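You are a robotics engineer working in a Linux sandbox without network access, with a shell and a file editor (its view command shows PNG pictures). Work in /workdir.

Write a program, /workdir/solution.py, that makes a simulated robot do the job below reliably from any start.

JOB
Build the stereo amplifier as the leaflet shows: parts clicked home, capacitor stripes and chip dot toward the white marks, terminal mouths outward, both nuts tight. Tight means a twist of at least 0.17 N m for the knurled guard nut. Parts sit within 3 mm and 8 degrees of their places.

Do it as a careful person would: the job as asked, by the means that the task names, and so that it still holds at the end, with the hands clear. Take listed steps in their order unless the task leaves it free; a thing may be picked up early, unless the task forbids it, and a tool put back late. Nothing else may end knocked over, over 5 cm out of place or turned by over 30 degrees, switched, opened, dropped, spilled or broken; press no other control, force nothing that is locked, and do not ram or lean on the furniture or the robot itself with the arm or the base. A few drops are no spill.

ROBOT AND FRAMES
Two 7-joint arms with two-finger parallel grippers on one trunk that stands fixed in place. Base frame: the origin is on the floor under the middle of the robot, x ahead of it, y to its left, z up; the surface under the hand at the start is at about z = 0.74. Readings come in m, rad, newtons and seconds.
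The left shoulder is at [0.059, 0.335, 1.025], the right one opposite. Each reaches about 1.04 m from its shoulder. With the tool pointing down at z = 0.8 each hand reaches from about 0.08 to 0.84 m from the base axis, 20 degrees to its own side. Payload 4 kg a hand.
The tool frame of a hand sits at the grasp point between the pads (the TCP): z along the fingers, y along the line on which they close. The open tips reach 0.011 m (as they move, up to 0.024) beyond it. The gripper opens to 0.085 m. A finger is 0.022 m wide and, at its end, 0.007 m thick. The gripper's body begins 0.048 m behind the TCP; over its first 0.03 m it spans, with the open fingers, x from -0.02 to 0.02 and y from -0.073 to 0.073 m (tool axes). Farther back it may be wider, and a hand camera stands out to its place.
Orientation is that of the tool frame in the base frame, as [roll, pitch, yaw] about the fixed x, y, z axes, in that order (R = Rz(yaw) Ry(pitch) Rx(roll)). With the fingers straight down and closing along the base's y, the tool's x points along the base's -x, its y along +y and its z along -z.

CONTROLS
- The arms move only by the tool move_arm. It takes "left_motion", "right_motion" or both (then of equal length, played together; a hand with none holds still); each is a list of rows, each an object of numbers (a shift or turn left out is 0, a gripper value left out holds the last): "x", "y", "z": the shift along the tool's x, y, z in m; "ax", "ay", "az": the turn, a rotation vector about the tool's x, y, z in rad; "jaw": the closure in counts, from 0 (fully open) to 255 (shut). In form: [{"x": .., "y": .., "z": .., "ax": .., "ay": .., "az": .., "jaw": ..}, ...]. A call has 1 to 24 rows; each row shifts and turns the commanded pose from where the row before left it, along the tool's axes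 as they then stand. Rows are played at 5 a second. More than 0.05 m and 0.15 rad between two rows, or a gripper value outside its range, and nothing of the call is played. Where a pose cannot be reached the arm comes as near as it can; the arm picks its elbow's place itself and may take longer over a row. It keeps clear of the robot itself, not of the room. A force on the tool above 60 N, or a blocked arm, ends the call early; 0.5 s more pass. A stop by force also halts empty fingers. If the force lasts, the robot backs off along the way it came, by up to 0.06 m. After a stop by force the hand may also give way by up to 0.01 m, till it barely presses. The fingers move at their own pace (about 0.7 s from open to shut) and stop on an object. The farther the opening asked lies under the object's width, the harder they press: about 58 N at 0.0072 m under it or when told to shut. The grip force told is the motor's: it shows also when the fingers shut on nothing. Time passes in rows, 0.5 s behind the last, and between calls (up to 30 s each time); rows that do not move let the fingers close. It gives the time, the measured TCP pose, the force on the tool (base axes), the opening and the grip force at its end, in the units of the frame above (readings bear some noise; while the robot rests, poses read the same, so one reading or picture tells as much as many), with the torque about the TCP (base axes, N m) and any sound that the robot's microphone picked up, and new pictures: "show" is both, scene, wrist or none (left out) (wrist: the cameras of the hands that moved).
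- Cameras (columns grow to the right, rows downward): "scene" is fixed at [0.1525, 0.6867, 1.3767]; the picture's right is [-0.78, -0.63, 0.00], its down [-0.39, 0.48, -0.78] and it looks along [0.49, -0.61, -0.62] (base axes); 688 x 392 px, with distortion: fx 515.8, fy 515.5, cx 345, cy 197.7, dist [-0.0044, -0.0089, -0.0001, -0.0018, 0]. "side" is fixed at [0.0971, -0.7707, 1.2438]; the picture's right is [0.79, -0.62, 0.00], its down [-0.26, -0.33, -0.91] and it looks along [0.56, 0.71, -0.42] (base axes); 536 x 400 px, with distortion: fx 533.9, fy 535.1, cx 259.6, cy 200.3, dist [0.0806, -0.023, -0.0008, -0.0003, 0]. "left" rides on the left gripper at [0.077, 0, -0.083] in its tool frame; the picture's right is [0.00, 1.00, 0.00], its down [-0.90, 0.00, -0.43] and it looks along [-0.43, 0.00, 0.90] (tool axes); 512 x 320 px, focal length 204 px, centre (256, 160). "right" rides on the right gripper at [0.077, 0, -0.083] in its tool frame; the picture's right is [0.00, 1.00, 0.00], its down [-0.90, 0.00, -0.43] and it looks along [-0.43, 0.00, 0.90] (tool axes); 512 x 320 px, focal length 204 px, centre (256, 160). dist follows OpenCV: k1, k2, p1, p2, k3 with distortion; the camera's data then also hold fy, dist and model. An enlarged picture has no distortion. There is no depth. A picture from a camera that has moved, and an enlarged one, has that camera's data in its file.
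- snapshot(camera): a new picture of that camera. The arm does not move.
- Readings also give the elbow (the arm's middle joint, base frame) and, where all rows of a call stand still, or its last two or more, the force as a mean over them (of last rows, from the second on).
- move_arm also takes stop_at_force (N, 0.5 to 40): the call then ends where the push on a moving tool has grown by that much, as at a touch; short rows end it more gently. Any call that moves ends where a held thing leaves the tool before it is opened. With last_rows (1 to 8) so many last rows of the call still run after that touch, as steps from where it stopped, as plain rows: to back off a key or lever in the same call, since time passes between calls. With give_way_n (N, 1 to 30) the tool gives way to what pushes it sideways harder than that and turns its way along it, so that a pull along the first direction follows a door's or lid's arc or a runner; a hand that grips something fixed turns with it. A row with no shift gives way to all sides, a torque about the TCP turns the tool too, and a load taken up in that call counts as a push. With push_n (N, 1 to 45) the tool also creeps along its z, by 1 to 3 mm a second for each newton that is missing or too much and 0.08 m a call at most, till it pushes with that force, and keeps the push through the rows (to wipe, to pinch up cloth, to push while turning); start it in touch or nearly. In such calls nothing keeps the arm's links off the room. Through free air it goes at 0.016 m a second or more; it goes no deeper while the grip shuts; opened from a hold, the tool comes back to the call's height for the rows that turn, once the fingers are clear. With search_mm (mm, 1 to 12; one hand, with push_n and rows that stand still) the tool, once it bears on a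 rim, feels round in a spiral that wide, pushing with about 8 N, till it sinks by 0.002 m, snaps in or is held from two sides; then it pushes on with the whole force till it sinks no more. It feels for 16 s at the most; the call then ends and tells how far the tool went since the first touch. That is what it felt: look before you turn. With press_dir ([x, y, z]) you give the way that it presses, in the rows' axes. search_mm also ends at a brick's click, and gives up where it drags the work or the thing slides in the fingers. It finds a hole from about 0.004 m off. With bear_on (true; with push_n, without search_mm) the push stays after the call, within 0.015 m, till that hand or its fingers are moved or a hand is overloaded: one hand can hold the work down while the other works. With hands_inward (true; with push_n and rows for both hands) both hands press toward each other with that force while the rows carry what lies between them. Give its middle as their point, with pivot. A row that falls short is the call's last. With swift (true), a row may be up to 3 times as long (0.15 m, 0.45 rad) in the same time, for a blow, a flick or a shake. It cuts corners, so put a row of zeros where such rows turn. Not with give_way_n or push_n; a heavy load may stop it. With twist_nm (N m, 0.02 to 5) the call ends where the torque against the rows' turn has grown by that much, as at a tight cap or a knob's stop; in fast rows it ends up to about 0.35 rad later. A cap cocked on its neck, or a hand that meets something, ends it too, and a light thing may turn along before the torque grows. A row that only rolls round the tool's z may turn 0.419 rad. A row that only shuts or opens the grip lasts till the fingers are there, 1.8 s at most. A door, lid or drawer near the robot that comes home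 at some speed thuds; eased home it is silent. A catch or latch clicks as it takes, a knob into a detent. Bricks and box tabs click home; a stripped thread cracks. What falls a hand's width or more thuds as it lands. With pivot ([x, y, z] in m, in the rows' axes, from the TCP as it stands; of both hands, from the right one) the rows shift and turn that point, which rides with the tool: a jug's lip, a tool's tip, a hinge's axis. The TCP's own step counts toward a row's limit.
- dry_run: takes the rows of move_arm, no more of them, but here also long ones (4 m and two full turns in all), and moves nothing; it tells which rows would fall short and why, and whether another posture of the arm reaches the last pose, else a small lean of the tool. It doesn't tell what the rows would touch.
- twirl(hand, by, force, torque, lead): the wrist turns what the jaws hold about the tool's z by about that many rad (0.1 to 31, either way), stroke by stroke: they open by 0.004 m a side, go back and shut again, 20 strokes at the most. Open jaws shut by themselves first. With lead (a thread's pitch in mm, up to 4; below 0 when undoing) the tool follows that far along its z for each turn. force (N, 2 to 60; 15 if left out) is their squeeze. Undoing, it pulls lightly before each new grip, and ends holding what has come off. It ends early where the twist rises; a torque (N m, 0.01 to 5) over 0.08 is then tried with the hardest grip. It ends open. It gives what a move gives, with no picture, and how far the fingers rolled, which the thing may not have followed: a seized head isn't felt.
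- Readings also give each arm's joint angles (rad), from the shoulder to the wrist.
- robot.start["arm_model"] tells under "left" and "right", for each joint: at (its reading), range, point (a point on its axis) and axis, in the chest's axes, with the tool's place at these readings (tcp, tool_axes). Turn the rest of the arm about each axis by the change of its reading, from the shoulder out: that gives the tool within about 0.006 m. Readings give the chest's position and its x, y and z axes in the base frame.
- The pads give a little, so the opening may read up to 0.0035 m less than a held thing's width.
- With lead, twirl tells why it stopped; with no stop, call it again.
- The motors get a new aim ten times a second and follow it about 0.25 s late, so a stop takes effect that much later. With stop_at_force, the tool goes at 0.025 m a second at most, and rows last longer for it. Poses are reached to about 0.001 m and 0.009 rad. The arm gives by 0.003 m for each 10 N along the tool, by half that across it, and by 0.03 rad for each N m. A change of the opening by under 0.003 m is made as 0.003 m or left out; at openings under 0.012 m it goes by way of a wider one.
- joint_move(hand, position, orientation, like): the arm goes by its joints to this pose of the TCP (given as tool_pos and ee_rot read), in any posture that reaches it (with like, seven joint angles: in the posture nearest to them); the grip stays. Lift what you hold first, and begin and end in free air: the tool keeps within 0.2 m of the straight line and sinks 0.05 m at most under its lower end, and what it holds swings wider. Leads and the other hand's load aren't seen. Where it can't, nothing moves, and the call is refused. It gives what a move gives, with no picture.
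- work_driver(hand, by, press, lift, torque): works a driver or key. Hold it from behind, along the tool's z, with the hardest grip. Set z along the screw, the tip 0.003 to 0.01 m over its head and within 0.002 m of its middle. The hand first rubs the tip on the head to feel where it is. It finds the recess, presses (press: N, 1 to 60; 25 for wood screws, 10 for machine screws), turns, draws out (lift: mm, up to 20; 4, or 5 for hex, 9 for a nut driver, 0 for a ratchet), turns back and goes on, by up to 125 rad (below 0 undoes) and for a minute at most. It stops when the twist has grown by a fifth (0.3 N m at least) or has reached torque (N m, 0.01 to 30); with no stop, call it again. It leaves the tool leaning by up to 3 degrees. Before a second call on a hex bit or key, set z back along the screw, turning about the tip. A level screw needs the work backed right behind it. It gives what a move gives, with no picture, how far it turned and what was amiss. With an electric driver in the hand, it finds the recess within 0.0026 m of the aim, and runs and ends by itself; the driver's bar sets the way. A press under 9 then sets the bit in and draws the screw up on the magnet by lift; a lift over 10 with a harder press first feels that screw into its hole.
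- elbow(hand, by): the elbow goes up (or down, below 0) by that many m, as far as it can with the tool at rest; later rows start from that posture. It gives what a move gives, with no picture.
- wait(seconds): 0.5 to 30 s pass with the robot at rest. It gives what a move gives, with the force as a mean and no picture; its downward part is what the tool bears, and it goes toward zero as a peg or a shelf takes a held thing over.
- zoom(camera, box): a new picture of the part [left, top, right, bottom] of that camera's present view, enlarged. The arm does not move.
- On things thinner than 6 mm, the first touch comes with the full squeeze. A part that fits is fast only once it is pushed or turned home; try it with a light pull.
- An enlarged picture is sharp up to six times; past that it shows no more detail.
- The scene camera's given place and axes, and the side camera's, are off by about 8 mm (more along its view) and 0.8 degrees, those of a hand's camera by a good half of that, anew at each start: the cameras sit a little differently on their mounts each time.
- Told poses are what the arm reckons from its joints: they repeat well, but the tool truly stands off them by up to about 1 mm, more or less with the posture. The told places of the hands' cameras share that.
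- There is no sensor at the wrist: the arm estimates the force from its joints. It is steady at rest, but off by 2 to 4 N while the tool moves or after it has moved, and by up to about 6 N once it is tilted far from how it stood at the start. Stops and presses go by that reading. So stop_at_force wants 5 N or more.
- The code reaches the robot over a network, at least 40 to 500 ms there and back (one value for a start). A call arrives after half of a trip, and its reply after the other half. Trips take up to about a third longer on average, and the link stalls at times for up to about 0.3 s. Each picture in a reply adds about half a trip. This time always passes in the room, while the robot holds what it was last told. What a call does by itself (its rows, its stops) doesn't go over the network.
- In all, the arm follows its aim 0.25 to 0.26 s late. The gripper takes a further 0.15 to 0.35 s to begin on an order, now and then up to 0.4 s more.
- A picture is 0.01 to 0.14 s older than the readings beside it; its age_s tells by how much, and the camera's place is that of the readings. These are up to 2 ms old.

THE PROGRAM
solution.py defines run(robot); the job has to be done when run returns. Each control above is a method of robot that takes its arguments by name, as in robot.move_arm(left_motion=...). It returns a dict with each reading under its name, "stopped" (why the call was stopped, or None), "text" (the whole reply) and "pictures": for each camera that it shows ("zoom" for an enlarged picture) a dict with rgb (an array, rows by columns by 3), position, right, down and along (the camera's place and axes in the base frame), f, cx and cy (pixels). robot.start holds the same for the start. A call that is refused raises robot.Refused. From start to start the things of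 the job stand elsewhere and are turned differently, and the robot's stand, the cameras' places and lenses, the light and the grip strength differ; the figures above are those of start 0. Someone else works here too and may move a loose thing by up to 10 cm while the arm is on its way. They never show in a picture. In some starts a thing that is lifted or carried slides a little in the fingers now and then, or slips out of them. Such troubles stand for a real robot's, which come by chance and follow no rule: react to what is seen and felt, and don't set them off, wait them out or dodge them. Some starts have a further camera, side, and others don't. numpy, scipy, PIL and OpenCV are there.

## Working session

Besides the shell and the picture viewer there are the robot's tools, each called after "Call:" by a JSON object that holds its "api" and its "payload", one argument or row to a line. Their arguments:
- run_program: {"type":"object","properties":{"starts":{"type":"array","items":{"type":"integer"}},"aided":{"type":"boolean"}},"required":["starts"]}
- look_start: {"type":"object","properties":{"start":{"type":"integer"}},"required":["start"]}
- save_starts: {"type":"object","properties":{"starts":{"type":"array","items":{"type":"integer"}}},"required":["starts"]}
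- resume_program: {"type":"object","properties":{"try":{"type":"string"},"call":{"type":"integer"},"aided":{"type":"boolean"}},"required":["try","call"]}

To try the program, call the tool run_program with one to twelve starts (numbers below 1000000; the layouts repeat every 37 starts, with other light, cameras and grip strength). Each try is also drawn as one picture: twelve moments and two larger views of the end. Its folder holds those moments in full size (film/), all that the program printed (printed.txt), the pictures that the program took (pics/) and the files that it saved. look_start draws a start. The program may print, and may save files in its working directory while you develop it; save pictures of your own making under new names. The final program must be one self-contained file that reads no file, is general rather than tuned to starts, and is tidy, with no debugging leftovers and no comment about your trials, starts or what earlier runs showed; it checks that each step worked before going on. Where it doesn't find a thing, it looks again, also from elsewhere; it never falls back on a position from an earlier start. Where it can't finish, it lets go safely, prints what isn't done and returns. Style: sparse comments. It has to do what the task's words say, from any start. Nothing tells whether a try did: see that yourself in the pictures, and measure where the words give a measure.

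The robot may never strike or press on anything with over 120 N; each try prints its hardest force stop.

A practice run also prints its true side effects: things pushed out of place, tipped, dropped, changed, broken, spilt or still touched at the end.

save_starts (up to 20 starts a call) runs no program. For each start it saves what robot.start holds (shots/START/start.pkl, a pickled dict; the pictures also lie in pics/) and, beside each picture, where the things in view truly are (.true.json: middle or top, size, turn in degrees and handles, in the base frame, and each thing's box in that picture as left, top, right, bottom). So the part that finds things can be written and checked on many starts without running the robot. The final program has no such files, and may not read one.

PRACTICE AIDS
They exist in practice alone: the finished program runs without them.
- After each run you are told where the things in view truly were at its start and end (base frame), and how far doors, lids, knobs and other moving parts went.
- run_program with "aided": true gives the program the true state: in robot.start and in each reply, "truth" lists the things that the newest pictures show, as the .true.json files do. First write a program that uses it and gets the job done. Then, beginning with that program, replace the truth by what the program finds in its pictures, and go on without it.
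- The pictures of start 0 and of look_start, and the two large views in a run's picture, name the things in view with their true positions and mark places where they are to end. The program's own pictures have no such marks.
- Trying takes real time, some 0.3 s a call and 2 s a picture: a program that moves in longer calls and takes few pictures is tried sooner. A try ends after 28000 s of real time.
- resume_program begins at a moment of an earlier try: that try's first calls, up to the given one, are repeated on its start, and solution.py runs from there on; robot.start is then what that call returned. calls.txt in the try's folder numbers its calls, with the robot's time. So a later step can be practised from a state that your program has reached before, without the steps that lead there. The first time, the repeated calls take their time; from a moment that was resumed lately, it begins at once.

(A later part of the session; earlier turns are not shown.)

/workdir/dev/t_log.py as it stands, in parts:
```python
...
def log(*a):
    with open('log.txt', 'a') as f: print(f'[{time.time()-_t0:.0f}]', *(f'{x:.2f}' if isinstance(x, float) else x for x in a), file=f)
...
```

```bash
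cd /workdir; grep -n "PLAN nut" -A28 runs/027_start80/log.txt | cut -c1-330 | head -70; grep -n CKPT runs/027_start80/log.txt | tail -4
```

```text
643:[1428] == PLAN nut right 10 10 3.09 False [ 111.8 -168.9  -13.5] [-200. -110.  -28.]
644-[1430]     go left 16 0 False [ 0.2  0.9 -0.1  1.1 -0.3  1.1  1.5] 0.09
645-[1433]     went [-0.6  0.1  0.2  1.8 -0.   1.2  2.3] -0.02
646-[1433]     go right 16 0 False [-0.6  0.1  0.1  1.8 -0.   1.2  1.8] -0.02
647-[1435]     went [ 0.4  1.   0.2  0.9 -0.1  1.  -0.3] -0.13
648-[1437] sight sight_017 0.73 27.63 [0.2 0.5 0. ] [-0.   0.1  3.5]
649-[1437]   doubles [27.8]
650-[1441]    feel 3.21 [ 0.5 -1.7  6.3] False
651-[1441] down 1.64 [-0.6 -0.1 -0.9] [ 0.5 -1.7  6.3]
652-[1443] ground 0.71 [ 0.5 -1.6  6.5]
653-[1448] grip 22.10 21.60 [ 1.  -0.3  0.5] [ 0.1 -0.1 -0. ] 47.30
654-[1452] hand hand_033 0.78 0.78 0 [-0.9  0.1 -0.2] 0.28 22.10
655-[1453]     go right 22 0 True [ 0.4  1.   0.2  0.9 -0.1  1.  -0.3] -0.12
656-[1455] SLIP right [  44.2 -156.1   59.7] 11.90 22.10 stopped in row 6 (right hand): the held thing left the tool; the commanded pose is now the measured one
657-[1455] TROUBLE Gone the part slipped out [  44.2 -156.1   59.7]
658-[1456] search ['nut'] [ 0.  -0.2  0.1]
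659-[1457]     go right 4 0 False [ 0.4  0.9  0.   1.1 -0.   1.   0.1] -0.01
660-[1458]     went [ 0.2  0.6 -0.1  1.3 -0.1  1.   0.3] 0.06
661-[1459] sv [ 0.1 -0.2 -0. ] 0.72 sv_018
662-[1459]     go right 4 0 False [ 0.2  0.6 -0.1  1.3 -0.1  1.   0.3] 0.06
663-[1460]     went [ 0.3  0.9 -0.1  0.8 -0.   1.2  0.5] 0.11
664-[1461] sv [ 0.1 -0.1 -0. ] 0.09 sv_019
665-[1462]     go right 12 0 False [ 0.3  0.9 -0.1  0.8 -0.   1.2  0.5] 0.11
666-[1464]     went [ 0.3  1.1 -0.3  0.8  0.3  1.3  1.6] 0.28
667-[1465] exam [  80.4 -162.2  -16. ] close_039 nut 0.81 37.16 22.14
668-[1465]     go right 32 0 False [ 0.3  1.1 -0.3  0.8  0.3  1.3  1.6] 0.28
669-[1470]     went [ 0.4  1.1  0.4  0.8 -0.3  1.3 -1.7] -0.30
670-[1472] exam [  76.2 -161.7  -12.8] close_040 nut 0.81 38.40 38.40
671:[1473] == PLAN nut right 10 10 3.09 False [  77.5 -162.1  -13.5] [-200. -110.  -28.]
672-[1475]     go right 26 0 False [ 0.4  1.   0.4  0.8 -0.3  1.3 -1.7] -0.30
673-[1479]     went [ 0.2  1.  -0.3  1.   0.1  1.   0.7] 0.24
674-[1480] sight sight_018 0.78 33.87 [-0.6  0.8 -0. ] [ 0. -0. -4.]
675-[1480]   doubles [36.3]
676-[1484]    feel 3.38 [ 0.3 -0.3  3.7] True
677-[1486]    feel 3.38 [-0.9 -0.9  6.9] False
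678-[1486] down 1.64 [-0.  -0.3 -0.8] [-0.9 -0.9  6.9]
679-[1488] ground 0.88 [-0.8 -0.9  7.1]
680-[1495] grip 20.40 21.60 [-0.  -0.8  0.6] [ 0.6  0.2 -0. ] 54.00
681-[1499] hand hand_034 0.76 0.80 1 [-2.   0.1  1.1] 0.46 20.40
682-[1500]     go right 10 0 True [ 0.2  1.  -0.2  1.   0.1  1.   0.7] 0.21
683-[1503]     went [ 0.2  0.8 -0.5  1.8  0.3  0.7  1.3] 0.37
684-[1505] hand hand_035 0.74 0.74 0 [-0.1  0.  -0. ] 0.19 20.40
685-[1509]    feel 5.36 [0.7 2.  1.1] True
686-[1511]    feel 5.36 [1.  2.5 1.3] True
687-[1511] put [0.8 0.5 1.4] [1.  2.5 1.3]
688:[1513] == PLAN nut left 0 0 3.03 True [-199.1 -109.5  -20.4] [48.  97.  46.8]
689-[1514]     go right 14 0 False [ 0.2  0.7 -0.5  1.8  0.3  0.7  1.3] 0.36
690-[1516]     went [-0.9  0.2 -0.2  1.8  0.   1.2  1.8] 0.05
691-[1517]     go left 18 0 False [-0.6  0.1  0.2  1.8 -0.   1.2  2.3] -0.02
692-[1520]     went [ 0.8  0.8 -0.1  1.5  0.1  0.9  0. ] 0.08
693-[1521] sight sight_019 0.81 38.29 [-0.7  2.1 -0. ] [-0.   0.   3.8]
694-[1521]   doubles [38.3]
695-[1525]    feel -0.20 [-0.1 -1.4  0. ] False
696-[1525] down 3.28 [-0.   0.3 -0.2] [-0.1 -1.4  0. ]
697-[1530] grip 21.10 21.60 [0.1 0.3 0.2] [-0.1 -0.6  0.9] 54.00
698-[1533] hand hand_036 0.79 0.79 0 [-0.4 -0.1  0. ] 0.22 21.10
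699-[1534]     go left 23 0 True [ 0.8  0.8 -0.1  1.5  0.1  0.9 -0. ] 0.08
700-[1541]     went [ 0.5  1.   0.5  1.  -0.4  1.3 -1.6] -0.39
701-[1543] hand hand_037 0.64 0.64 0 [0. 0. 0.] -0.03 21.10
702-[1543]   doubles [10.2]
703-[1543] board 0.77 511 [0.3 0.4 1. ] [-0.1 -0.1  0.3] 0.00
704-[1553]    feel 8.28 [-0.6 -0.6  0. ] True
705-[1558]    feel 8.18 [-1.  -0.7  0. ] True
706-[1558] touch [ 0.4 -0.7  4.2] rim 12.20 [-1.  -0.7  0. ]
707-[1558] pushed False [ 0.4 -0.7  4.2]
708-[1563]   push 6 {} [48.2 97.2 77.8] F [ 0.7 -1.1  4.8] 
709-[1687] twirl [48.  97.3 75.1] [-0.4 -0.9  0.7] 32.00 fingers rolled: 17.453 | strokes: 6
710-[1826] twirl [48.2 97.1 73. ] [-1.  -1.   0.2] 30.90 fingers rolled: 15.708 | strokes: 6
711-[1917] twirl [48.3 96.9 72.5] [-0.7 -1.  -0.3] 30.90 fingers rolled: 4.957 | strokes: 4 | stopped: the twist at the wrist rose to the torque asked for
712-[1957] twirl [48.3 96.8 72.6] [0.6 0.1 0.3] 31.30 fingers rolled: 0.192 | strokes: 2 | stopped: the twist at the wrist rose to the torque asked for
592:[1292] CKPT p11 time 1170.70 cpu 88.32 MB 258
619:[1381] CKPT p12 time 1228.80 cpu 91.65 MB 258
642:[1427] CKPT p13 time 1271.80 cpu 93.04 MB 258
713:[1959] CKPT p14 time 1598.70 cpu 100.82 MB 258
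```

```bash
cd /workdir; grep -h "twirl" runs/027_start7[4-8]/log.txt | cut -c1-300 | head -30; cat dev/fuse.py; cat dev/ed.py
```

```text
[1608] twirl [46.6 95.5 75.7] [-1.1  1.3 -0.6] 31.30 fingers rolled: 16.755 | strokes: 6
[1735] twirl [47.  95.2 73. ] [ 0.9  2.8 -0.5] 30.80 fingers rolled: 15.533 | strokes: 6
[1848] twirl [46.2 95.6 72.8] [0.6 1.2 1.2] 31.30 fingers rolled: 5.655 | strokes: 5 | stopped: the twist at the wrist rose to the torque asked for
[1880] twirl [46.2 95.9 72.7] [ 2.   0.9 -0.9] 31.30 fingers rolled: 0.017 | strokes: 2 | stopped: the twist at the wrist rose to the torque asked for
[2102] twirl [ 43.7 -98.8  76.7] [-0.3  0.2 -0.6] 31.30 fingers rolled: 17.279 | strokes: 6
[2211] twirl [ 43.1 -99.1  75.9] [ 1.2  2.  -0.3] 30.40 fingers rolled: 12.392 | strokes: 5
[2299] twirl [ 43.6 -98.9  75.1] [-0.3  1.5 -2.7] 31.30 fingers rolled: 8.098 | strokes: 5 | stopped: the twist at the wrist rose to the torque asked for
[2334] twirl [ 43.6 -99.   75.1] [ 0.9 -0.3 -0.1] 31.30 fingers rolled: 0.017 | strokes: 2 | stopped: the twist at the wrist rose to the torque asked for
[1546] twirl [48.6 96.7 77.4] [ 2.8 -0.1 -0.9] 32.00 fingers rolled: 17.628 | strokes: 6
[1679] twirl [48.8 96.9 75.1] [ 1.4 -0.3 -0.3] 32.30 fingers rolled: 15.708 | strokes: 6
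[1763] twirl [48.6 96.5 74.5] [ 2.2 -1.5 -0.9] 31.30 fingers rolled: 4.381 | strokes: 5 | stopped: the twist at the wrist rose to the torque asked for
[1797] twirl [48.6 96.1 74.5] [ 1.7 -1.3  0.4] 31.30 fingers rolled: 0.192 | strokes: 2 | stopped: the twist at the wrist rose to the torque asked for
[2043] twirl [ 47.1 -97.9  77.7] [0.4 0.  0.1] 30.30 fingers rolled: 16.93 | strokes: 6
[2193] twirl [ 47.  -97.6  77.3] [-0.4 -1.1  0.9] 31.30 fingers rolled: 15.533 | strokes: 6
[2266] twirl [ 46.6 -97.2  77.3] [ 0.8 -1.5  0.2] 31.30 fingers rolled: 5.411 | strokes: 4 | stopped: the twist at the wrist rose to the torque asked for
[2305] twirl [ 46.7 -97.   77.4] [ 0.8 -0.8 -0.6] 31.30 fingers rolled: 0.017 | strokes: 2 | stopped: the twist at the wrist rose to the torque asked for
[1576] twirl [47.9 97.4 76.5] [-0.7 -0.1 -0.3] 33.30 fingers rolled: 16.755 | strokes: 6
[1725] twirl [48.1 97.8 75.1] [ 0.3  0.4 -1. ] 31.30 fingers rolled: 15.533 | strokes: 6
[1816] twirl [48.1 97.7 73.5] [-0.5 -0.1 -0.5] 31.30 fingers rolled: 5.864 | strokes: 4 | stopped: the twist at the wrist rose to the torque asked for
[1859] twirl [48.1 97.7 73.4] [ 0.   0.1 -0. ] 31.30 fingers rolled: 0.192 | strokes: 2 | stopped: the twist at the wrist rose to the torque asked for
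[2087] twirl [ 48.2 -96.5  77.1] [-0.1  0.6 -2.3] 31.30 fingers rolled: 17.279 | strokes: 6
[2226] twirl [ 47.6 -96.6  75.9] [ 0.2  0.8 -0.6] 31.30 fingers rolled: 15.708 | strokes: 6
[2311] twirl [ 47.9 -96.5  75.7] [ 0.1  0.2 -0.8] 31.30 fingers rolled: 4.957 | strokes: 4 | stopped: the twist at the wrist rose to the torque asked for
[2350] twirl [ 47.8 -96.5  75.3] [0.7 0.5 0. ] 31.30 fingers rolled: 0.349 | strokes: 2
[1977] twirl [47.2 96.  75.5] [ 0.2  0.2 -1.1] 31.20 fingers rolled: 15.882 | strokes: 6
[2138] twirl [46.7 96.1 72.2] [-0.3  1.8  0.2] 31.20 fingers rolled: 15.708 | strokes: 6
[2284] twirl [46.2 95.9 72.1] [-2.   0.6 -0.6] 30.50 fingers rolled: 5.725 | strokes: 5 | stopped: the twist at the wrist rose to the torque asked for
[2308] twirl [46.1 96.3 71.9] [-1.4 -1.1  0.5] 32.80 fingers rolled: 0.349 | strokes: 1
[2478] twirl [ 45.7 -98.3  78.3] [ 1.9 -0.5 -1.1] 32.50 fingers rolled: 14.312 | strokes: 6
[2591] twirl [ 45.4 -97.7  76.8] [ 0.1 -0.3 -2. ] 33.30 fingers rolled: 15.708 | strokes: 6
import glob,re,sys
for f in sorted(sum([glob.glob(f'/workdir/runs/{r}_start*/log.txt') for r in sys.argv[1:]],[])):
    L=open(f).read().split('\n'); out=[]; on=False
    for l in L:
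        l=l.split('] ',1)[-1].strip()
        if l.startswith('== PLAN'):
            on=l.startswith('== PLAN fuse') and 'True' in l
            if on: p=l.split(); out.append(f'\n    {p[3][0]}{p[5]}')
        if not on: continue
        v=lambda k=0:[float(x) for x in re.findall(r'-?[\d.]+',re.findall(r'\[([^\]]*)\]',l)[k])]
        if l.startswith('grip'): out.append('w'+l.split()[2][:2])
        if l.startswith('touch'): out.append('t%.1f'%v()[2])
        if l.startswith('searched'): out.append('S%.1f'%v()[2])
        if l.startswith('pushed'): out.append('p%.1f'%v()[2]+'!'*('True' in l))
        if l.startswith('seated'): out.append('(%.1f %.1f %.1f|%.0f %.0f %.0f)'%(*v(0),*v(1)))
        if l.startswith('press '): out.append('P%.1f'%v()[2])
        if l.startswith('push ') and 'snap' in l: out.append('@'+l.split()[1])
        if l.startswith('pressed'): out.append('OK' if 'True' in l else 'FAIL%.1f'%v()[2])
        if l.startswith('TROUBLE'): out.append('T:'+l.split('the fuse ')[-1][:10])
    print(f.split('/')[3][:3]+f.split('/')[3][9:],' '.join(out).replace('\n    ','',1).replace('\n    ','\n      '))
def sub(p,*pairs):
    p='/workdir/src/'+p; s=open(p).read()
    for a,b in pairs:
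        assert s.count(a)==1,(p,a,s.count(a))
        s=s.replace(a,b)
    open(p,'w').write(s)
def span(p,a,b,new):
    p='/workdir/src/'+p; s=open(p).read(); i=s.index(a); j=s.index(b,i); open(p,'w').write(s[:i]+new+s[j:])
```

```bash
cd /workdir; sed -n '713,790p' runs/027_start80/log.txt | grep -v "go \|went" | cut -c1-260; grep -n "1598.7\|^ *[0-9]* .*twirl" runs/027_start80/calls.txt | cut -c1-200 | head -20
```

```text
[1959] CKPT p14 time 1598.70 cpu 100.82 MB 258
[1960] == PLAN nut right 52 0 4.90 True [  30.4 -331.6  -17.4] [ 48.  -97.   46.8]
[1968] sight sight_020 0.67 24.28 [ 0.1 -0.2  0.1] [-0.1  2.1  1.7]
[1968]   doubles [34.6]
[1973]    feel 3.40 [ 1.1 -1.3  3.8] True
[1974]    feel 3.20 [ 0.  -1.4  8.8] False
[1974] down 1.12 [ 0.4  0.3 -0.4] [ 0.  -1.4  8.8]
[1975] ground 0.70 [ 0.1 -1.4  9. ]
[1980] grip 20.40 21.60 [ 1.  -0.9  0.5] [ 0.1 -0.5 -0. ] 54.80
[1984] hand hand_038 0.13 0.53 15 [-2.6  0.1 -1. ] -0.29 20.40
[1993] hand hand_039 0.66 0.72 5 [-0.3  0.   0.2] -5.15 20.40
[1993]   doubles [26.5]
[1993] board 0.79 193 [-0.8  0.1  0.9] [-0.  0.  0.] 0.00
[2002]    feel 15.31 [-0.1 -0.8  1.6] True
[2005]    feel 15.31 [ 0.5 -1.1  0.6] True
[2005] touch [-0.3  0.5 11.3] rim 12.20 [ 0.5 -1.1  0.6]
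[2029]   push 2 {} [ 47.9 -99.2  80.7] F [-0.  -0.2  1.7] 
[2033]    feel 8.21 [-0.3 -0.5  2.2] True
[2033] searched True [ 0.8 -3.   4.2]
[2033] pushed False [ 0.8 -3.   4.2]
[2038]   push 6 {} [ 47.9 -99.2  80.7] F [ 0.  -0.5  5. ] 
[2167] twirl [  47.1 -102.2   79.6] [ 0.5 -0.1  0.5] 31.30 fingers rolled: 16.755 | strokes: 6
[2266] twirl [  47.7 -100.7   81. ] [ 0.8 -2.2 -1.8] 31.30 fingers rolled: 12.566 | strokes: 5
[2368] twirl [  47.9 -101.5   85.3] [ 0.9 -0.3 -1.4] 0.00 fingers rolled: 8.308 | strokes: 4 | stopped: the grip shut on nothing
[2375] twirl [  48.2 -101.4   85.3] [ 0.5 -0.2 -3. ] 0.00 fingers rolled: 0.0 | strokes: 0 | stopped: the jaws are shut, and hold nothing
[2381] twirl [  48.2 -101.4   85.3] [ 0.6 -0.2 -3.1] 0.00 fingers rolled: 0.0 | strokes: 0 | stopped: the jaws are shut, and hold nothing
[2387] twirl [  48.2 -101.4   85.3] [ 0.5 -0.2 -3. ] 0.00 fingers rolled: 0.0 | strokes: 0 | stopped: the jaws are shut, and hold nothing
[2393] twirl [  48.1 -101.4   85.3] [ 0.5 -0.2 -3. ] 0.00 fingers rolled: 0.0 | strokes: 0 | stopped: the jaws are shut, and hold nothing
[2393] TROUBLE Gone the nut didn't come off in the hand [  48.1 -101.4   85.3]
[2396] search ['nut'] [ 0.  -0.1  0.1]
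[2400] sv [ 0.1 -0.1 -0. ] 0.59 sv_020
[2403] changed  [-82.5 -65.1   6. ] 16.58 17.18 0.19
[2403] changed  [  9.  -86.3   6. ] 12.51 27.17 0.40
[2403] changed  [ 107.1 -156.7    6. ] 25.13 27.64 0.61
[2403] changed  [14.9 -0.2  6. ] 9.48 23.69 0.16
[2403] changed  [14.9 41.8  6. ] 9.60 20.17 0.10
[2403] changed  [128.9 -13.3   6. ] 40.28 64.56 0.80
[2403] changed  [85.  7.  6.] 17.83 212.16 0.77
[2403] changed  [108.8  84.9   6. ] 15.99 24.88 0.30
[2406] changed  [ 2.9 81.9  6. ] 10.36 24.75 0.62
[2406] changed  [13.7  7.7  6. ] 40.32 148.25 0.32
[2406] changed  [123.5  -8.4   6. ] 42.69 64.64 0.88
[2406] changed  [124.8 103.3   6. ] 40.32 58.71 0.89
[2411] exam [124.8 103.3   6. ] close_041 nut 0.33 -16.54 -16.54
[2417] exam [124.8 103.3   6. ] close_042 nut 0.37 -10.97 -10.97
[2423] exam [128.9 -13.3   6. ] close_043 nut 0.35 -16.77 -16.77
[2428] exam [128.9 -13.3   6. ] close_044 nut 0.40 -7.09 -7.09
[2432] exam [ 107.1 -156.7    6. ] close_045 None 0 -1 []
[2438] exam [ 107.1 -156.7    6. ] close_046 None 0 -1 []
[2442] exam [108.8  84.9   6. ] close_047 nut 0.32 -20.80 -20.80
949:949 1471.4 s twirl
950:950 1543.1 s twirl
951:951 1582.2 s twirl
952:952 1596.1 s twirl
954:954 1598.7 s move_arm
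989:989 1718.9 s twirl
990:990 1778.1 s twirl
991:991 1832.4 s twirl
992:992 1834.6 s twirl
993:993 1836.8 s twirl
994:994 1839.0 s twirl
995:995 1841.2 s twirl
```

```bash
cd /workdir; python3 dev/fuse.py 021 022 023 027 | cut -c1-200
```

```text
02139 r-40 w19 t4.7 p4.2 (0.8 0.6 4.5|14 -4 -1) P7.7 @20 OK
02141 l-50 w19 t5.7 p5.2 (1.4 -0.6 5.9|-3 5 0) (-0.5 -0.5 6.3|-2 33 3) T:sits askew 
      r-30 w19 t4.6 p4.6 (0.5 0.0 5.3|15 -3 -1) P7.1 @33 OK
02142 l-40 w19 t5.3 p4.5 (1.0 -0.1 4.4|-11 0 0) P6.0 @33 OK
02143 r-50 w19 t4.6 p4.8 (1.3 0.4 4.7|-4 -4 -2) P6.2 @20 OK
02144 r-50 w19 T:as they sh 
      r-30 w19 t5.2 p4.5 (-0.8 -0.6 6.0|10 -3 -4) P7.4 FAIL3.5 (0.3 0.9 0.6|3 -0 -2) 
      l20 w5. T:TROUBLE Sh 
      l-10 w5. t0.1 p0.1 (0.1 1.1 3.6|12 -2 3) P6.7 FAIL5.3 (-1.4 -1.2 3.4|3 16 -2) 
      l-20 w5. t2.4 p3.3 (0.4 -0.4 -0.1|-0 0 -3) (-1.9 -2.4 5.1|-20 22 4) T:sits askew 
      l10 w19 t7.1 S5.8 p5.7 (-2.0 1.0 6.3|-1 10 -3) (-0.3 0.5 4.5|-8 -11 -0) P5.9 @45 OK
02146 r-50 w19 t6.2 p5.3 (1.7 0.0 5.5|2 7 -1) P-3.1 FAIL-8.3 (-0.1 0.2 -0.1|-0 -1 0) (7.6 4.0 0.1|0 -0 10) T:isn't to b 
      r-30 T:isn't wher 
      l-30 w19 t5.8 p5.2 (-0.2 1.1 5.8|-7 -3 3) P6.8 @45 OK
02147 l-30 w19 t5.6 p5.5 (-0.4 0.6 5.8|-10 -2 4) P7.7 @45 OK
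02148 r-30 w19 t5.9 p5.7 (0.8 0.7 5.1|17 -3 -2) P8.5 @45 OK
02149 l-30 w19 t4.9 p4.4 (0.7 -0.6 4.0|-3 -2 -4) P5.9 @20 OK
02151 l-30 w19 t6.3 p6.3 (0.6 -0.8 5.0|-19 -2 3) P8.2 @33 OK
02152 l-50 w19 t5.6 p5.4 (0.2 0.6 5.9|-5 0 2) (1.3 -0.5 5.2|-15 -2 -0) P7.6 @33 OK
02154 
02254 l-50 w19 t5.8 p5.0 (-0.3 -0.6 4.3|-14 0 -0) (0.3 -0.5 4.8|-14 -3 -0) P8.1 @33 OK
02255 l-40 w19 t5.6 p3.9 (0.3 0.0 4.0|3 -3 5) P4.7 @33 OK
02256 l-30 w19 t6.5 p5.3 (-0.2 0.7 5.4|-9 -2 3) P7.5 @33 OK
02257 l50 w19 t7.0 S1.2 p1.2 t2.3 p3.2 (-0.9 0.4 3.8|-11 3 2) P8.4 @33 OK
02258 r-40 T:isn't wher 
      r-40 T:isn't wher 
      r50 w19 T:as they sh 
      r-50 w19 t9.3 S3.1 p3.3 (0.5 0.1 3.5|0 -9 -1) P4.8 @33 OK
02259 r-30 w19 t2.3 p2.3 (-0.2 0.7 3.1|3 -1 3) P3.8 @33 OK
02260 r-30 w19 t4.0 p4.0 (-0.0 -1.2 3.7|-2 2 -2) P5.0 @33 OK
02261 r-30 w19 t5.4 p5.3 (-0.3 -0.3 5.7|11 -2 -6) P7.7 @33 OK
02262 l-30 w19 t5.3 p5.0 (0.9 0.4 4.7|-14 -2 3) P8.2 @33 OK
02263 l50 w19 T:as they sh 
      l-40 w19 t5.7 p5.3 (0.5 0.1 3.7|15 1 -1) (0.5 -0.5 6.3|16 1 0) P7.9 FAIL5.0 (-0.6 -1.0 -0.3|1 -1 0) (-0.3 -1.0 4.2|-0 18 1) 
      r20 w5. t-2.5 p-2.2 (0.0 0.5 6.0|0 -0 0) P9.4 FAIL4.2 (-0.8 0.5 5.3|0 2 3) 
      r20 w5. t2.7 p2.7 (-0.4 0.0 6.1|2 2 -2) P7.6 FAIL6.8 (0.3 0.1 3.4|10 12 -4) (-1.2 2.1 4.3|20 20 -4) T:sits askew 
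      r20 T:isn't wher 
      r-10 w5. t5.7 p5.6 (0.4 0.4 3.8|15 -3 -2) P8.8 @33 OK
02279 l-40 w19 t6.4 p4.1 (-0.2 0.5 4.0|4 -4 1) P5.1 @33 OK
02289 l-50 w19 t5.1 p3.7 (0.6 -0.6 4.3|-4 -5 -4) P5.8 @20 OK
023116 l-40 w19 t5.8 p4.4 (-0.1 0.8 4.0|3 -1 5) P5.7 @20 OK
02364 l-30 w19 t5.2 p5.1 (1.5 -0.2 4.1|-14 -1 2) P7.5 @33 OK
02365 r-30 w19 T:TROUBLE Ou T:TROUBLE Ou T:TROUBLE Ou T:TROUBLE Ou T:TROUBLE Ou T:TROUBLE Ou T:TROUBLE Ou T:TROUBLE Ou T:TROUBLE Ou T:TROUBLE Ou T:TROUBLE Ou T:TROUBLE Ou T:TROUBLE Ou T:TROUBLE Ou T:T
02366 l-30 w19 t5.7 p5.4 (-1.0 0.4 5.8|-10 0 3) P8.2 @33 OK
02367 l-30 w19 t5.1 p2.8 (-1.4 -0.4 4.6|1 1 1) P4.0 @33 OK
02368 r-30 w19 t5.5 p5.0 (-0.6 -0.3 6.0|11 -1 -5) P7.6 @45 OK
02369 r-30 w19 t5.1 p4.7 (-0.6 -0.3 5.9|9 1 -3) P7.4 @33 OK T:TROUBLE Go
02370 r-50 w19 t6.2 p6.2 (-0.1 0.6 3.9|15 2 1) (-0.2 1.0 6.1|18 -2 0) P8.3 @45 OK
02371 l50 w19 T:as they sh 
      l-50 w19 t2.7 p2.6 (0.6 0.4 3.4|0 -8 0) P3.2 @33 OK
02372 r-40 w19 t4.4 p3.7 (0.7 0.8 4.1|13 -4 -1) P6.8 @20 OK
02373 l50 w19 T:TROUBLE Go 
      r-40 w19 t5.2 p5.4 (-0.1 0.2 3.7|-14 -0 -1) (0.4 0.0 6.4|-18 -3 2) P8.8 FAIL3.7 (1.0 2.3 5.4|1 0 -1) (0.5 0.9 3.9|-0 1 -0) 
      r20 w5. t0.5 p0.4 (-0.0 0.3 6.0|2 4 -0) (-0.3 2.6 4.0|21 7 0) T:sits askew 
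      r10 w5. t1.7 p1.7 (1.0 1.6 6.0|-1 -4 1) (-0.4 -0.4 4.7|-16 1 -2) P7.7 @33 OK
02399 l-30 w19 t5.5 p5.5 (0.0 -1.3 6.3|-8 1 8) (0.2 -0.6 5.3|-18 0 -0) P8.2 @33 OK
027102 r-30 w19 t5.1 p4.9 (1.4 0.3 3.9|14 -1 -2) P8.3 @33 OK
027109 r-30 w19 t6.6 p5.4 (-0.8 -0.3 5.8|10 -3 -4) P5.7 @20 OK
027110 l50 w19 t7.3 S3.6 p3.7 (0.8 0.7 3.7|-0 -13 -0) (-2.2 1.3 3.8|-3 -16 -4) P6.3 FAIL6.3 (-2.8 0.8 6.1|-6 7 -1) (0.1 0.2 5.5|-4 -22 -2) T:sits askew 
      r0 w19 t5.7 p5.7 (1.1 -0.8 5.8|2 -1 1) P6.1 @45 OK
027153 l-40 w19 t5.7 p5.6 (-0.1 0.2 4.2|-12 2 -0) (0.3 0.2 4.9|-13 -1 0) P7.4 @45 OK
02774 l-30 w19 t5.5 p5.3 (1.0 -0.3 4.8|-16 -2 4) P8.4 @33 OK
02775 r-30 w19 t6.2 p5.9 (1.2 0.3 4.2|16 3 -1) (-0.1 0.5 6.0|16 1 -0) P8.7 @33 OK
02776 r-40 w19 t4.2 p4.4 (1.1 0.5 4.5|15 -1 -1) P8.5 @33 OK
02777 l-30 w19 t5.4 p5.3 (0.4 0.3 4.3|3 -4 4) P5.4 @20 OK
02778 l-50 w19 t5.2 p5.0 (-0.1 0.9 3.3|15 1 -0) (0.1 0.7 5.7|16 -0 0) P8.9 @33 OK
02780 r-50 w19 t2.2 p2.2!
02781 r-50 w19 t6.3 p5.5 (-0.3 0.6 5.6|-9 1 2) P6.1 FAIL4.7 (-0.2 0.1 3.8|-0 13 0) 
      l20 w5. t-4.1 p-5.0 (0.5 0.3 6.2|-1 -4 2) P7.2 FAIL6.7 (-0.8 1.2 3.3|19 7 2) (-0.9 1.8 3.7|19 8 2) T:sits askew 
      r20 w5. t4.6 p3.8 (0.8 0.5 3.9|14 -3 2) P7.5 @20 OK
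02782 l-40 w19 t6.2 p5.7 (1.7 -0.0 6.2|-4 1 3) (-0.5 -0.2 6.4|-5 32 5) T:sits askew 
      l20 w19 t-4.4 p-5.9 (1.3 -0.8 3.7|-3 -12 0) (0.2 -0.4 6.5|-11 -22 1) T:sits askew 
      r10 w19 t6.5 p6.5 (-0.9 0.4 3.5|-1 13 0) (-2.3 -2.3 4.6|-20 25 4) T:sits askew 
      l10 w19 t4.9 p4.9 (-0.3 -0.1 3.8|-16 4 -1) P8.8 FAIL4.4 (1.3 1.1 5.7|1 0 1) (0.1 0.5 4.3|-0 -0 2) 
      l20 w5. t3.3 p0.5 (-0.1 0.2 6.0|-0 -2 0) (0.6 2.9 4.2|22 -9 3) T:sits askew 
      l20 w5. t-3.8 p-4.7 (0.9 -0.6 6.2|-3 -4 1) P8.1 FAIL7.7 (-0.5 2.3 3.3|23 3 2) (-0.0 3.0 3.8|24 3 1) T:sits askew 
      l10 w5. t1.7 p1.7 (-0.6 -0.5 6.1|-0 3 -1) (1.2 2.0 4.1|20 -9 -1) T:sits askew 
      l20 w5. t-4.8 p-7.5 (0.1 0.5 6.0|-0 -0 0) (-0.8 1.4 3.9|18 9 1) P7.4 FAIL6.9 (-2.9 -0.3 4.1|-0 21 5) (-3.5 0.5 5.1|15 24 -3) T:sits askew 
      l10 w19 T:as they sh 
      r10 w5. t6.3 p6.3 (-0.1 1.9 5.9|-2 -1 1) (-0.6 -2.5 4.4|-22 2 3) T:sits askew 
      l-20 w5. t7.5 S5.5 p5.5 (1.1 -1.5 5.6|-3 -4 -0) P9.0 FAIL4.0 (-0.7 -1.1 3.3|1 7 2) 
      l-20 w5. t8.2 S7.1 p7.0 t0.7 p0.6 (0.9 0.2 3.5|16 -3 -0) P7.9 FAIL7.4 (-0.4 -0.7 -0.2|-0 -1 0) (-2.4 3.5 5.4|25 20 0) T:sits askew 
      r10 w5. t4.1 p4.0 (0.0 0.5 6.1|-0 -0 -2) P8.4 @33 OK
```

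```bash
cd /workdir; cat > dev/fuse2.py <<'EOF'
import glob,re,sys
for f in sorted(sum([glob.glob(f'/workdir/runs/{r}_start*/log.txt') for r in sys.argv[1:]],[])):
    on=pr=False; out=[]
    for l in open(f):
        l=l.split('] ',1)[-1].strip()
        if l.startswith('== PLAN'): on=l.startswith('== PLAN fuse'); pr=False
        if not on: continue
        v=lambda k=0:[float(x) for x in re.findall(r'-?[\d.]+',re.findall(r'\[([^\]]*)\]',l)[k])]
        if l.startswith('press '): pr=True; P=v(); seq=[]
        if pr and l.startswith('push '): seq.append((l.split()[1],v(),v(1),'snap' in l))
        if pr and l.startswith('pressed'):
            z0=seq[-1][1][2]-v()[2]
            out.append('P%.1f '%P[2]+' '.join('%s:%.1f(%.0f,%.0f)%s'%(a,p[2]-z0,F[0],F[1],'!'*s) for a,p,F,s in seq)+(' OK' if 'True' in l else ' FAIL')); pr=False
    for o in out: print(f.split('/')[3][:3]+f.split('/')[3][9:],o)
EOF
python3 dev/fuse2.py 022 027
```

```text
02254 P8.1 20:6.3(-1,-2) 33:1.6(-0,-2)! 2:2.1(2,-2) OK
02255 P4.7 20:4.3(0,2) 33:0.3(-1,2)! 2:0.7(-0,-0) OK
02256 P7.5 20:3.6(0,-4) 33:1.1(0,-4)! 2:1.7(0,-3) OK
02257 P8.4 20:3.6(0,-2) 33:0.9(1,-5)! 2:1.9(-0,-2) OK
02258 P4.8 20:4.6(-0,1) 33:1.1(-1,1)! 2:2.7(1,-1) OK
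02259 P3.8 20:3.4(-2,0) 33:1.4(-4,1)! 2:1.9(-2,-0) OK
02260 P5.0 20:4.5(1,-1) 33:0.7(-0,-2)! 2:1.2(-0,0) OK
02261 P7.7 20:4.0(-1,6) 33:1.0(-0,7)! 2:1.8(0,6) OK
02262 P8.2 20:5.4(1,-2) 33:0.4(1,-4)! 2:1.3(1,-3) OK
02263 P7.9 20:5.1(2,4) 33:4.6(5,5) 45:4.5(3,6) 2:5.0(-1,1) FAIL
02263 P9.4 20:6.0(0,2) 33:3.9(-1,5) 45:4.1(-1,5) 2:4.2(-1,-2) FAIL
02263 P7.6 20:6.9(1,-2) 33:6.7(1,-2) 45:7.3(0,-3) 2:6.8(-1,-2) FAIL
02263 P8.8 20:6.0(2,4) 33:1.0(4,6)! 2:1.3(4,4) OK
02279 P5.1 20:4.4(-0,-1) 33:0.4(-2,-1)! 2:0.9(-0,-2) OK
02289 P5.8 20:1.6(0,-2)! 2:1.9(1,-3) OK
027102 P8.3 20:4.6(1,3) 33:1.3(3,5)! 2:1.9(2,4) OK
027109 P5.7 20:1.6(-1,2)! 2:1.7(0,2) OK
027110 P6.3 20:5.2(-2,-0) 33:5.0(-3,-0) 45:5.7(-4,1) 2:6.3(-1,1) FAIL
027110 P6.1 20:3.9(0,-1) 33:2.8(-0,-0) 45:-0.6(-3,-2)! 2:-0.1(-1,1) OK
027153 P7.4 20:4.2(-1,-3) 33:3.6(-2,-4) 45:0.4(-3,-4)! 2:1.0(-0,-3) OK
02774 P8.4 20:2.6(0,-3) 33:1.3(-0,-3)! 2:1.9(0,-3) OK
02775 P8.7 20:4.3(1,4) 33:1.2(-1,6)! 2:2.0(2,3) OK
02776 P8.5 20:4.9(-2,4) 33:1.8(-1,5)! 2:2.2(0,3) OK
02777 P5.4 20:1.3(-1,0)! 2:1.1(-0,-3) OK
02778 P8.9 20:6.4(0,2) 33:1.2(-2,5)! 2:1.5(-1,3) OK
02781 P6.1 20:4.7(2,-1) 33:4.4(1,-1) 45:4.3(-1,0) 2:4.7(-1,0) FAIL
02781 P7.2 20:6.3(1,0) 33:5.7(3,1) 45:4.9(5,1) 2:6.7(3,0) FAIL
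02781 P7.5 20:1.3(-1,5)! 2:1.0(-0,3) OK
02782 P8.8 20:5.9(-1,-5) 33:2.7(-0,-8) 45:2.6(-2,-7) 2:4.4(-1,-6) FAIL
02782 P8.1 20:7.2(-2,1) 33:7.1(-4,2) 45:6.9(-5,2) 2:7.7(1,0) FAIL
02782 P7.4 20:6.4(-0,-1) 33:6.2(0,-0) 45:5.7(0,1) 2:6.9(0,-0) FAIL
02782 P9.0 20:5.8(1,3) 33:4.0(2,4) 45:3.0(0,6) 2:4.0(-1,4) FAIL
02782 P7.9 20:6.9(-3,-1) 33:6.7(-3,-1) 45:6.5(-2,0) 2:7.4(1,-1) FAIL
02782 P8.4 20:6.4(1,4) 33:0.5(2,7)! 2:1.0(2,6) OK
```

```bash
cd /workdir; grep -n "72\b\|N$" runs/027_start109/printed.txt | head; grep -n "force" runs/027_start109/log.txt | grep -v "feel\|touch" | cut -c1-260 | head; grep -v "move_arm$\|zoom$\|wait$\|dry_run$" runs/027_start109/calls.txt | head -20
```

```text
1 0.1 s snapshot
2 0.3 s snapshot
475 653.3 s elbow
653 906.7 s elbow
884 1298.2 s twirl
885 1370.6 s twirl
886 1409.0 s twirl
887 1422.0 s twirl
922 1542.9 s twirl
923 1614.7 s twirl
924 1662.7 s twirl
925 1668.9 s twirl
```

```bash
cd /workdir; grep -n "stopped" runs/027_start109/log.txt | grep -v twirl | cut -c1-260 | head; ls runs/027_start109 | grep -v "pkl$\|ck$"; python3 - <<'EOF'
import re,glob
for f in sorted(glob.glob('/workdir/runs/027_start109/log.txt')):
    L=open(f).read().split('\n')
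    for i,l in enumerate(L):
        if re.search(r'\] +(feel|down|ground|grip|put|touch|push|extra) ',l):
            for m in re.findall(r'\[([^\]]*)\]',l)[1:]:
                v=[float(x) for x in re.findall(r'-?[\d.]+',m)]
            if ' feel ' in l and max(map(abs,v))>13 or ' extra ' in l or 'ground' in l and max(map(abs,v))>15: print(i,l[:200])
EOF
```

```text
213:[356]   push 10 {'search_mm': 3} [-1.3  0.6 33.7] F [-0.9  0.   8.4] the left tool went since the first touch: [-0.0016, 0.0006, 0.0003] | stopped in row 6 (left hand): it sank and bears again, or is held from two sides; the commanded pose is now the measu
345:[658]   push 10 {'search_mm': 3} [  -1.  -117.9   25.1] F [3.1 0.2 7.2] the right tool went since the first touch: [-0.0002, -0.004, -0.0043] | stops so far: 1, the hardest at 72 N | stopped in row 6 (right hand): it sank and bears again, or is held from t
677:[1853]   push 10 {'search_mm': 3} [  46.4 -100.3   78.1] F [-1.1 -0.1  7.4] the right tool went since the first touch: [-0.0001, -0.004, -0.0076] | stops so far: 1, the hardest at 72 N | stopped in row 6 (right hand): it sank and bears again, or is held fr
706:[2372]   push 10 {'search_mm': 3} [-51.3 -31.6  34.6] F [ 0.  -0.2  5.9] the right tool went since the first touch: [-0.0005, -0.0008, -0.0079] | stops so far: 1, the hardest at 72 N | stopped in row 6 (right hand): it sank and bears again, or is held from
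746:[2515]   push 10 {'search_mm': 3} [-50.5  75.9  34.5] F [ 0.1 -0.2  8.3] the right tool went since the first touch: [0.0002, 0.0003, 0.0001] | stops so far: 1, the hardest at 72 N | stopped in row 6 (right hand): it sank and bears again, or is held from tw
775:[2587]   push 10 {'search_mm': 3} [-51.1  24.1  34.5] F [-0.4 -0.1  5.6] the right tool went since the first touch: [-0.0002, -0.0011, -0.0082] | stops so far: 1, the hardest at 72 N | stopped in row 6 (right hand): it sank and bears again, or is held from
calls.txt
film
film.png
log.txt
pics
printed.txt
solution.py
```

```bash
cd /workdir; grep -n "stops so far" runs/027_start109/log.txt | head -2 | cut -c1-200; sed -n 213,345p runs/027_start109/log.txt | grep -v " go \|went\|doubles" | cut -c1-200 | grep -n -B12 -A3 "stops so far" | head -50
```

```text
285:[496]   push 11 {} [-20.9  84.2  36.2] F [-0.3  1.   9.5] stops so far: 1, the hardest at 72 N
286:[500]   push 2 {} [-20.5  84.3  36.4] F [-0.   2.   4.2] stops so far: 1, the hardest at 72 N
36-[455] sight sight_004 0.86 49.44 [ 1.7 -0.4  0.1] [-0.1  0.2 -0. ]
37-[459]    feel 3.41 [-1.2  1.9  2.1] True
38-[460]    feel 3.41 [-1.9  1.2  6.7] False
39-[460] down 1.45 [-0.5  0.3 -0.5] [-1.9  1.2  6.7]
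40-[461] ground 0.91 [-2.   1.2  6.9]
41-[463] grip 18.70 19.00 [-0.7  2.6  1.2] [0.2 0.1 0. ] 46.90
42-[465] hand hand_005 0.89 0.89 0 [-0.3  0.5 -0.2] 0.04 18.70
43-[480] hand hand_006 0.83 0.83 0 [-0.  -0.2 -0. ] -0.06 18.70
44-[480] board 0.87 616 [ 0.7 -0.7  0.9] [0. 0. 0.] 0.00
45-[490]    feel 10.70 [0.1 1.6 1.2] True
46-[493]    feel 10.60 [-0.3  1.5 -0.2] True
47-[493] touch [-0.5  0.7  6.6] rim 9.25 [-0.3  1.5 -0.2]
48:[496]   push 11 {} [-20.9  84.2  36.2] F [-0.3  1.   9.5] stops so far: 1, the hardest at 72 N
49:[500]   push 2 {} [-20.5  84.3  36.4] F [-0.   2.   4.2] stops so far: 1, the hardest at 72 N
50-[500] pushed False [-0.6  0.4  5.4]
51-[507] board 0.88 682 [ 0.6 -0.8  0.7] [-0.1  0.1 -0. ] 0.00
52-[507] seated seated_001 0.80 37.77 [-0.8 -0.3  5.8] [ 9.6 -2.8 -4.3] True
53-[516]    feel 10.82 [-0.2  2.   4.4] True
54-[520]    feel 9.52 [-0.7  0.4  1.3] True
55-[523]    feel 8.72 [-2.1  0.9  2.3] True
56-[523] press right [1.2 4.1 5.7]
57:[527] HEARD right heard: snap | stops so far: 1, the hardest at 72 N
58:[527]   push 20 {} [ 0.5 88.7 44.8] F [-0.7  1.5 14. ] heard: snap | stops so far: 1, the hardest at 72 N
59:[532]   push 2 {} [-0.1 87.6 44.9] F [0.2 1.8 6.1] stops so far: 1, the hardest at 72 N
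60-[532] pressed True [-0.1  2.6  1.7]
61-[533] CKPT p2 time 540.00 cpu 40.66 MB 192
62-[533] == PLAN chip left 0 0 1.74 True [-10.7 330.1 -12.9] [48.   0.   2.6]
63-[542] sight sight_005 0.85 113.44 [-0.3 -0.1  0.1] [ 0.  -0.  -0.3]
64-[549]    feel -0.66 [ 0.6 -1.1  0.2] False
65-[549] down 4.98 [ 0.2 -0.6 -0.7] [ 0.6 -1.1  0.2]
66-[556] grip 16.10 16.00 [ 0.3 -1.1 -0. ] [-0.4 -0.7 -0.3] 47.00
67-[559] hand hand_007 0.89 0.89 0 [ 0.2 -0.2  0.1] -0.25 16.10
68-[567] hand hand_008 0.78 0.78 0 [0.1 0.  0. ] 0.04 16.10
69-[567] board 0.79 340 [-0.1 -1.1  0.5] [ 0.1 -0.1 -0.1] 0.00
70-[576]    feel 4.33 [-0.3  0.5  3.3] True
71-[578]    feel 4.33 [0.1 0.2 3.3] True
72-[578] touch [0.4 0.3 0.3] rim 3.20 [0.1 0.2 3.3]
73:[582]   push 14 {} [48.4 -1.4 32.4] F [-1.3  1.4 12.4] stops so far: 1, the hardest at 72 N
74:[586] HEARD left heard: snap | stops so far: 1, the hardest at 72 N
75:[586]   push 25 {} [48.1 -1.2 31.7] F [-1.8  1.9 23.3] heard: snap | stops so far: 1, the hardest at 72 N
76:[591]   push 2 {} [48.2 -1.4 31.7] F [-0.5  2.   7.3] stops so far: 1, the hardest at 72 N
77-[591] pushed True [ 0.2  0.4 -0.6]
78-[594] CKPT p3 time 587.70 cpu 42.03 MB 192
79-[594] == PLAN terminal right -30 60 7.56 True [  97.4 -280.2  -13.1] [  0.  -89.4   2. ]
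```

```bash
cd /workdir; sed -n 213,268p runs/027_start109/log.txt | grep -v "doubles" | cut -c1-150
```

```text
[356]   push 10 {'search_mm': 3} [-1.3  0.6 33.7] F [-0.9  0.   8.4] the left tool went since the first touch: [-0.0016, 0.0006, 0.0003] | stopped in 
[360]   push 2 {} [-1.3  0.5 33.7] F [-1.8 -1.4  2.4] 
[363]    feel 6.70 [-1.5 -1.5  1.5] True
[363] searched True [-1.5  1.6  2.7]
[367]   push 14 {} [-1.3  0.6 33.5] F [-1.8 -1.2 11.9] 
[371] HEARD left heard: snap
[371]   push 25 {} [-1.1  0.3 32.6] F [-2.8 -1.3 23.4] heard: snap
[376]   push 2 {} [-0.8  0.2 32.4] F [ 0.2 -2.8  6.4] 
[376] pushed True [-1.2  1.2  1.4]
[379] CKPT p1 time 389.70 cpu 34.60 MB 192
[380] == PLAN fuse right 0 0 4.90 False [-112.5    2.7  -25.2] [-206.9   96.1  -25.6]
[381]     go left 16 0 False [ 0.7  0.8  0.2  1.3 -0.2  1.  -2. ] -0.13
[384]     went [-0.2  0.1  0.5  1.9 -0.1  1.2 -0.8] -0.10
[384]     go right 16 0 False [-0.6  0.1  0.1  1.8 -0.   1.2  2.4] -0.02
[387]     went [ 0.7  0.7 -0.   1.6  0.   0.8 -0.1] 0.04
[388] sight sight_002 0.81 47.12 [0.6 0.9 0.1] [ 0.2 -0.  -0.1]
[393]    feel 3.58 [0.3 0.7 1.6] True
[394]    feel 3.58 [-0.1  0.1  1.3] True
[394] down 1.48 [-0.1  0.4 -0.4] [-0.1  0.1  1.3]
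[395] ground 1.08 [-1.6 -1.5  8.2]
[399] grip 8.80 18.50 [-0.5  0.9  5.1] [ 0.7  1.  -3.8] 0.10
[399] TROUBLE Gone the fingers didn't close on the fuse as they should [-116.4   -1.     2.6]
[400] search ['fuse'] [-0.1  0.  -0. ]
[401]     go right 6 0 False [ 0.7  0.8 -0.   1.6  0.   0.8 -0.1] 0.05
[402]     went [ 0.5  0.2 -0.1  2.  -0.   0.7  0.2] 0.05
[403] sv [-0.1 -0.  -0. ] 0.45 sv_015
[404]     go right 4 0 False [ 0.5  0.2 -0.1  2.  -0.   0.7  0.2] 0.05
[405]     went [ 0.7  0.5 -0.2  1.6  0.1  0.8  0.1] 0.11
[406] sv [-0.1  0.1 -0. ] 0.13 sv_016
[406]     go right 4 0 False [ 0.7  0.5 -0.2  1.6  0.1  0.8  0.1] 0.11
[408]     went [ 0.7  0.8 -0.2  1.4  0.1  1.   0.2] 0.14
[409] exam [-116.3   14.8  -16. ] close_035 fuse 0.85 53.48 20.72
[409]     go right 14 0 False [ 0.7  0.8 -0.2  1.4  0.1  1.   0.2] 0.14
[412]     went [ 0.4  0.8 -0.6  1.6  0.5  1.   1.7] 0.46
[413] exam [-115.3   18.3  -22.2] close_036 fuse 0.86 59.52 30.66
[415] == PLAN fuse right 0 0 4.11 False [-116.4   16.   -25.3] [-194.8   82.4  -25.6]
[416]     go right 26 0 False [ 0.4  0.8 -0.6  1.6  0.5  1.   1.7] 0.46
[420]     went [ 0.9  0.8  0.3  1.5 -0.3  0.9 -1.2] -0.20
[421] sight sight_003 0.90 48.80 [0.7 0.7 0. ] [ 0.1  0.2 -0. ]
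[425]    feel 3.82 [-0.4 -1.   1.6] True
[426]    feel 3.72 [-1.2 -2.3  7.3] False
[426] down 1.87 [ 0.3 -0.1 -0.7] [-1.2 -2.3  7.3]
[427] ground 1.22 [-1.4 -2.4  7.8]
[431] grip 18.70 19.00 [-1.4 -0.7  0.9] [-0.   0.   0.2] 45.30
[434] hand hand_003 0.90 0.90 0 [-0.7  0.1 -0.3] 0.55 18.70
[434]     go right 22 0 True [ 0.9  0.8  0.3  1.5 -0.3  0.9 -1.2] -0.20
[440]     went [ 0.7  0.8 -0.4  1.5  0.4  0.9  0.9] 0.35
[441] hand hand_004 0.93 0.93 0 [ 0. -0. -0.] 0.18 18.70
[445]    feel 5.58 [-1.3  0.   0.4] True
[446]    feel 5.58 [-0.6  1.5  2.4] True
[446] put [-0.2 -0.   1.6] [-0.6  1.5  2.4]
[449] == PLAN fuse right 60 -30 9.15 True [-200.2   90.   -24. ] [ 0.  85.   4.8]
[450]     go right 30 0 False [ 0.7  0.8 -0.5  1.5  0.4  0.9  0.9] 0.35
[454]     went [ 1.6  1.4  0.7  0.8  0.2  1.7 -2.2] -0.62
```

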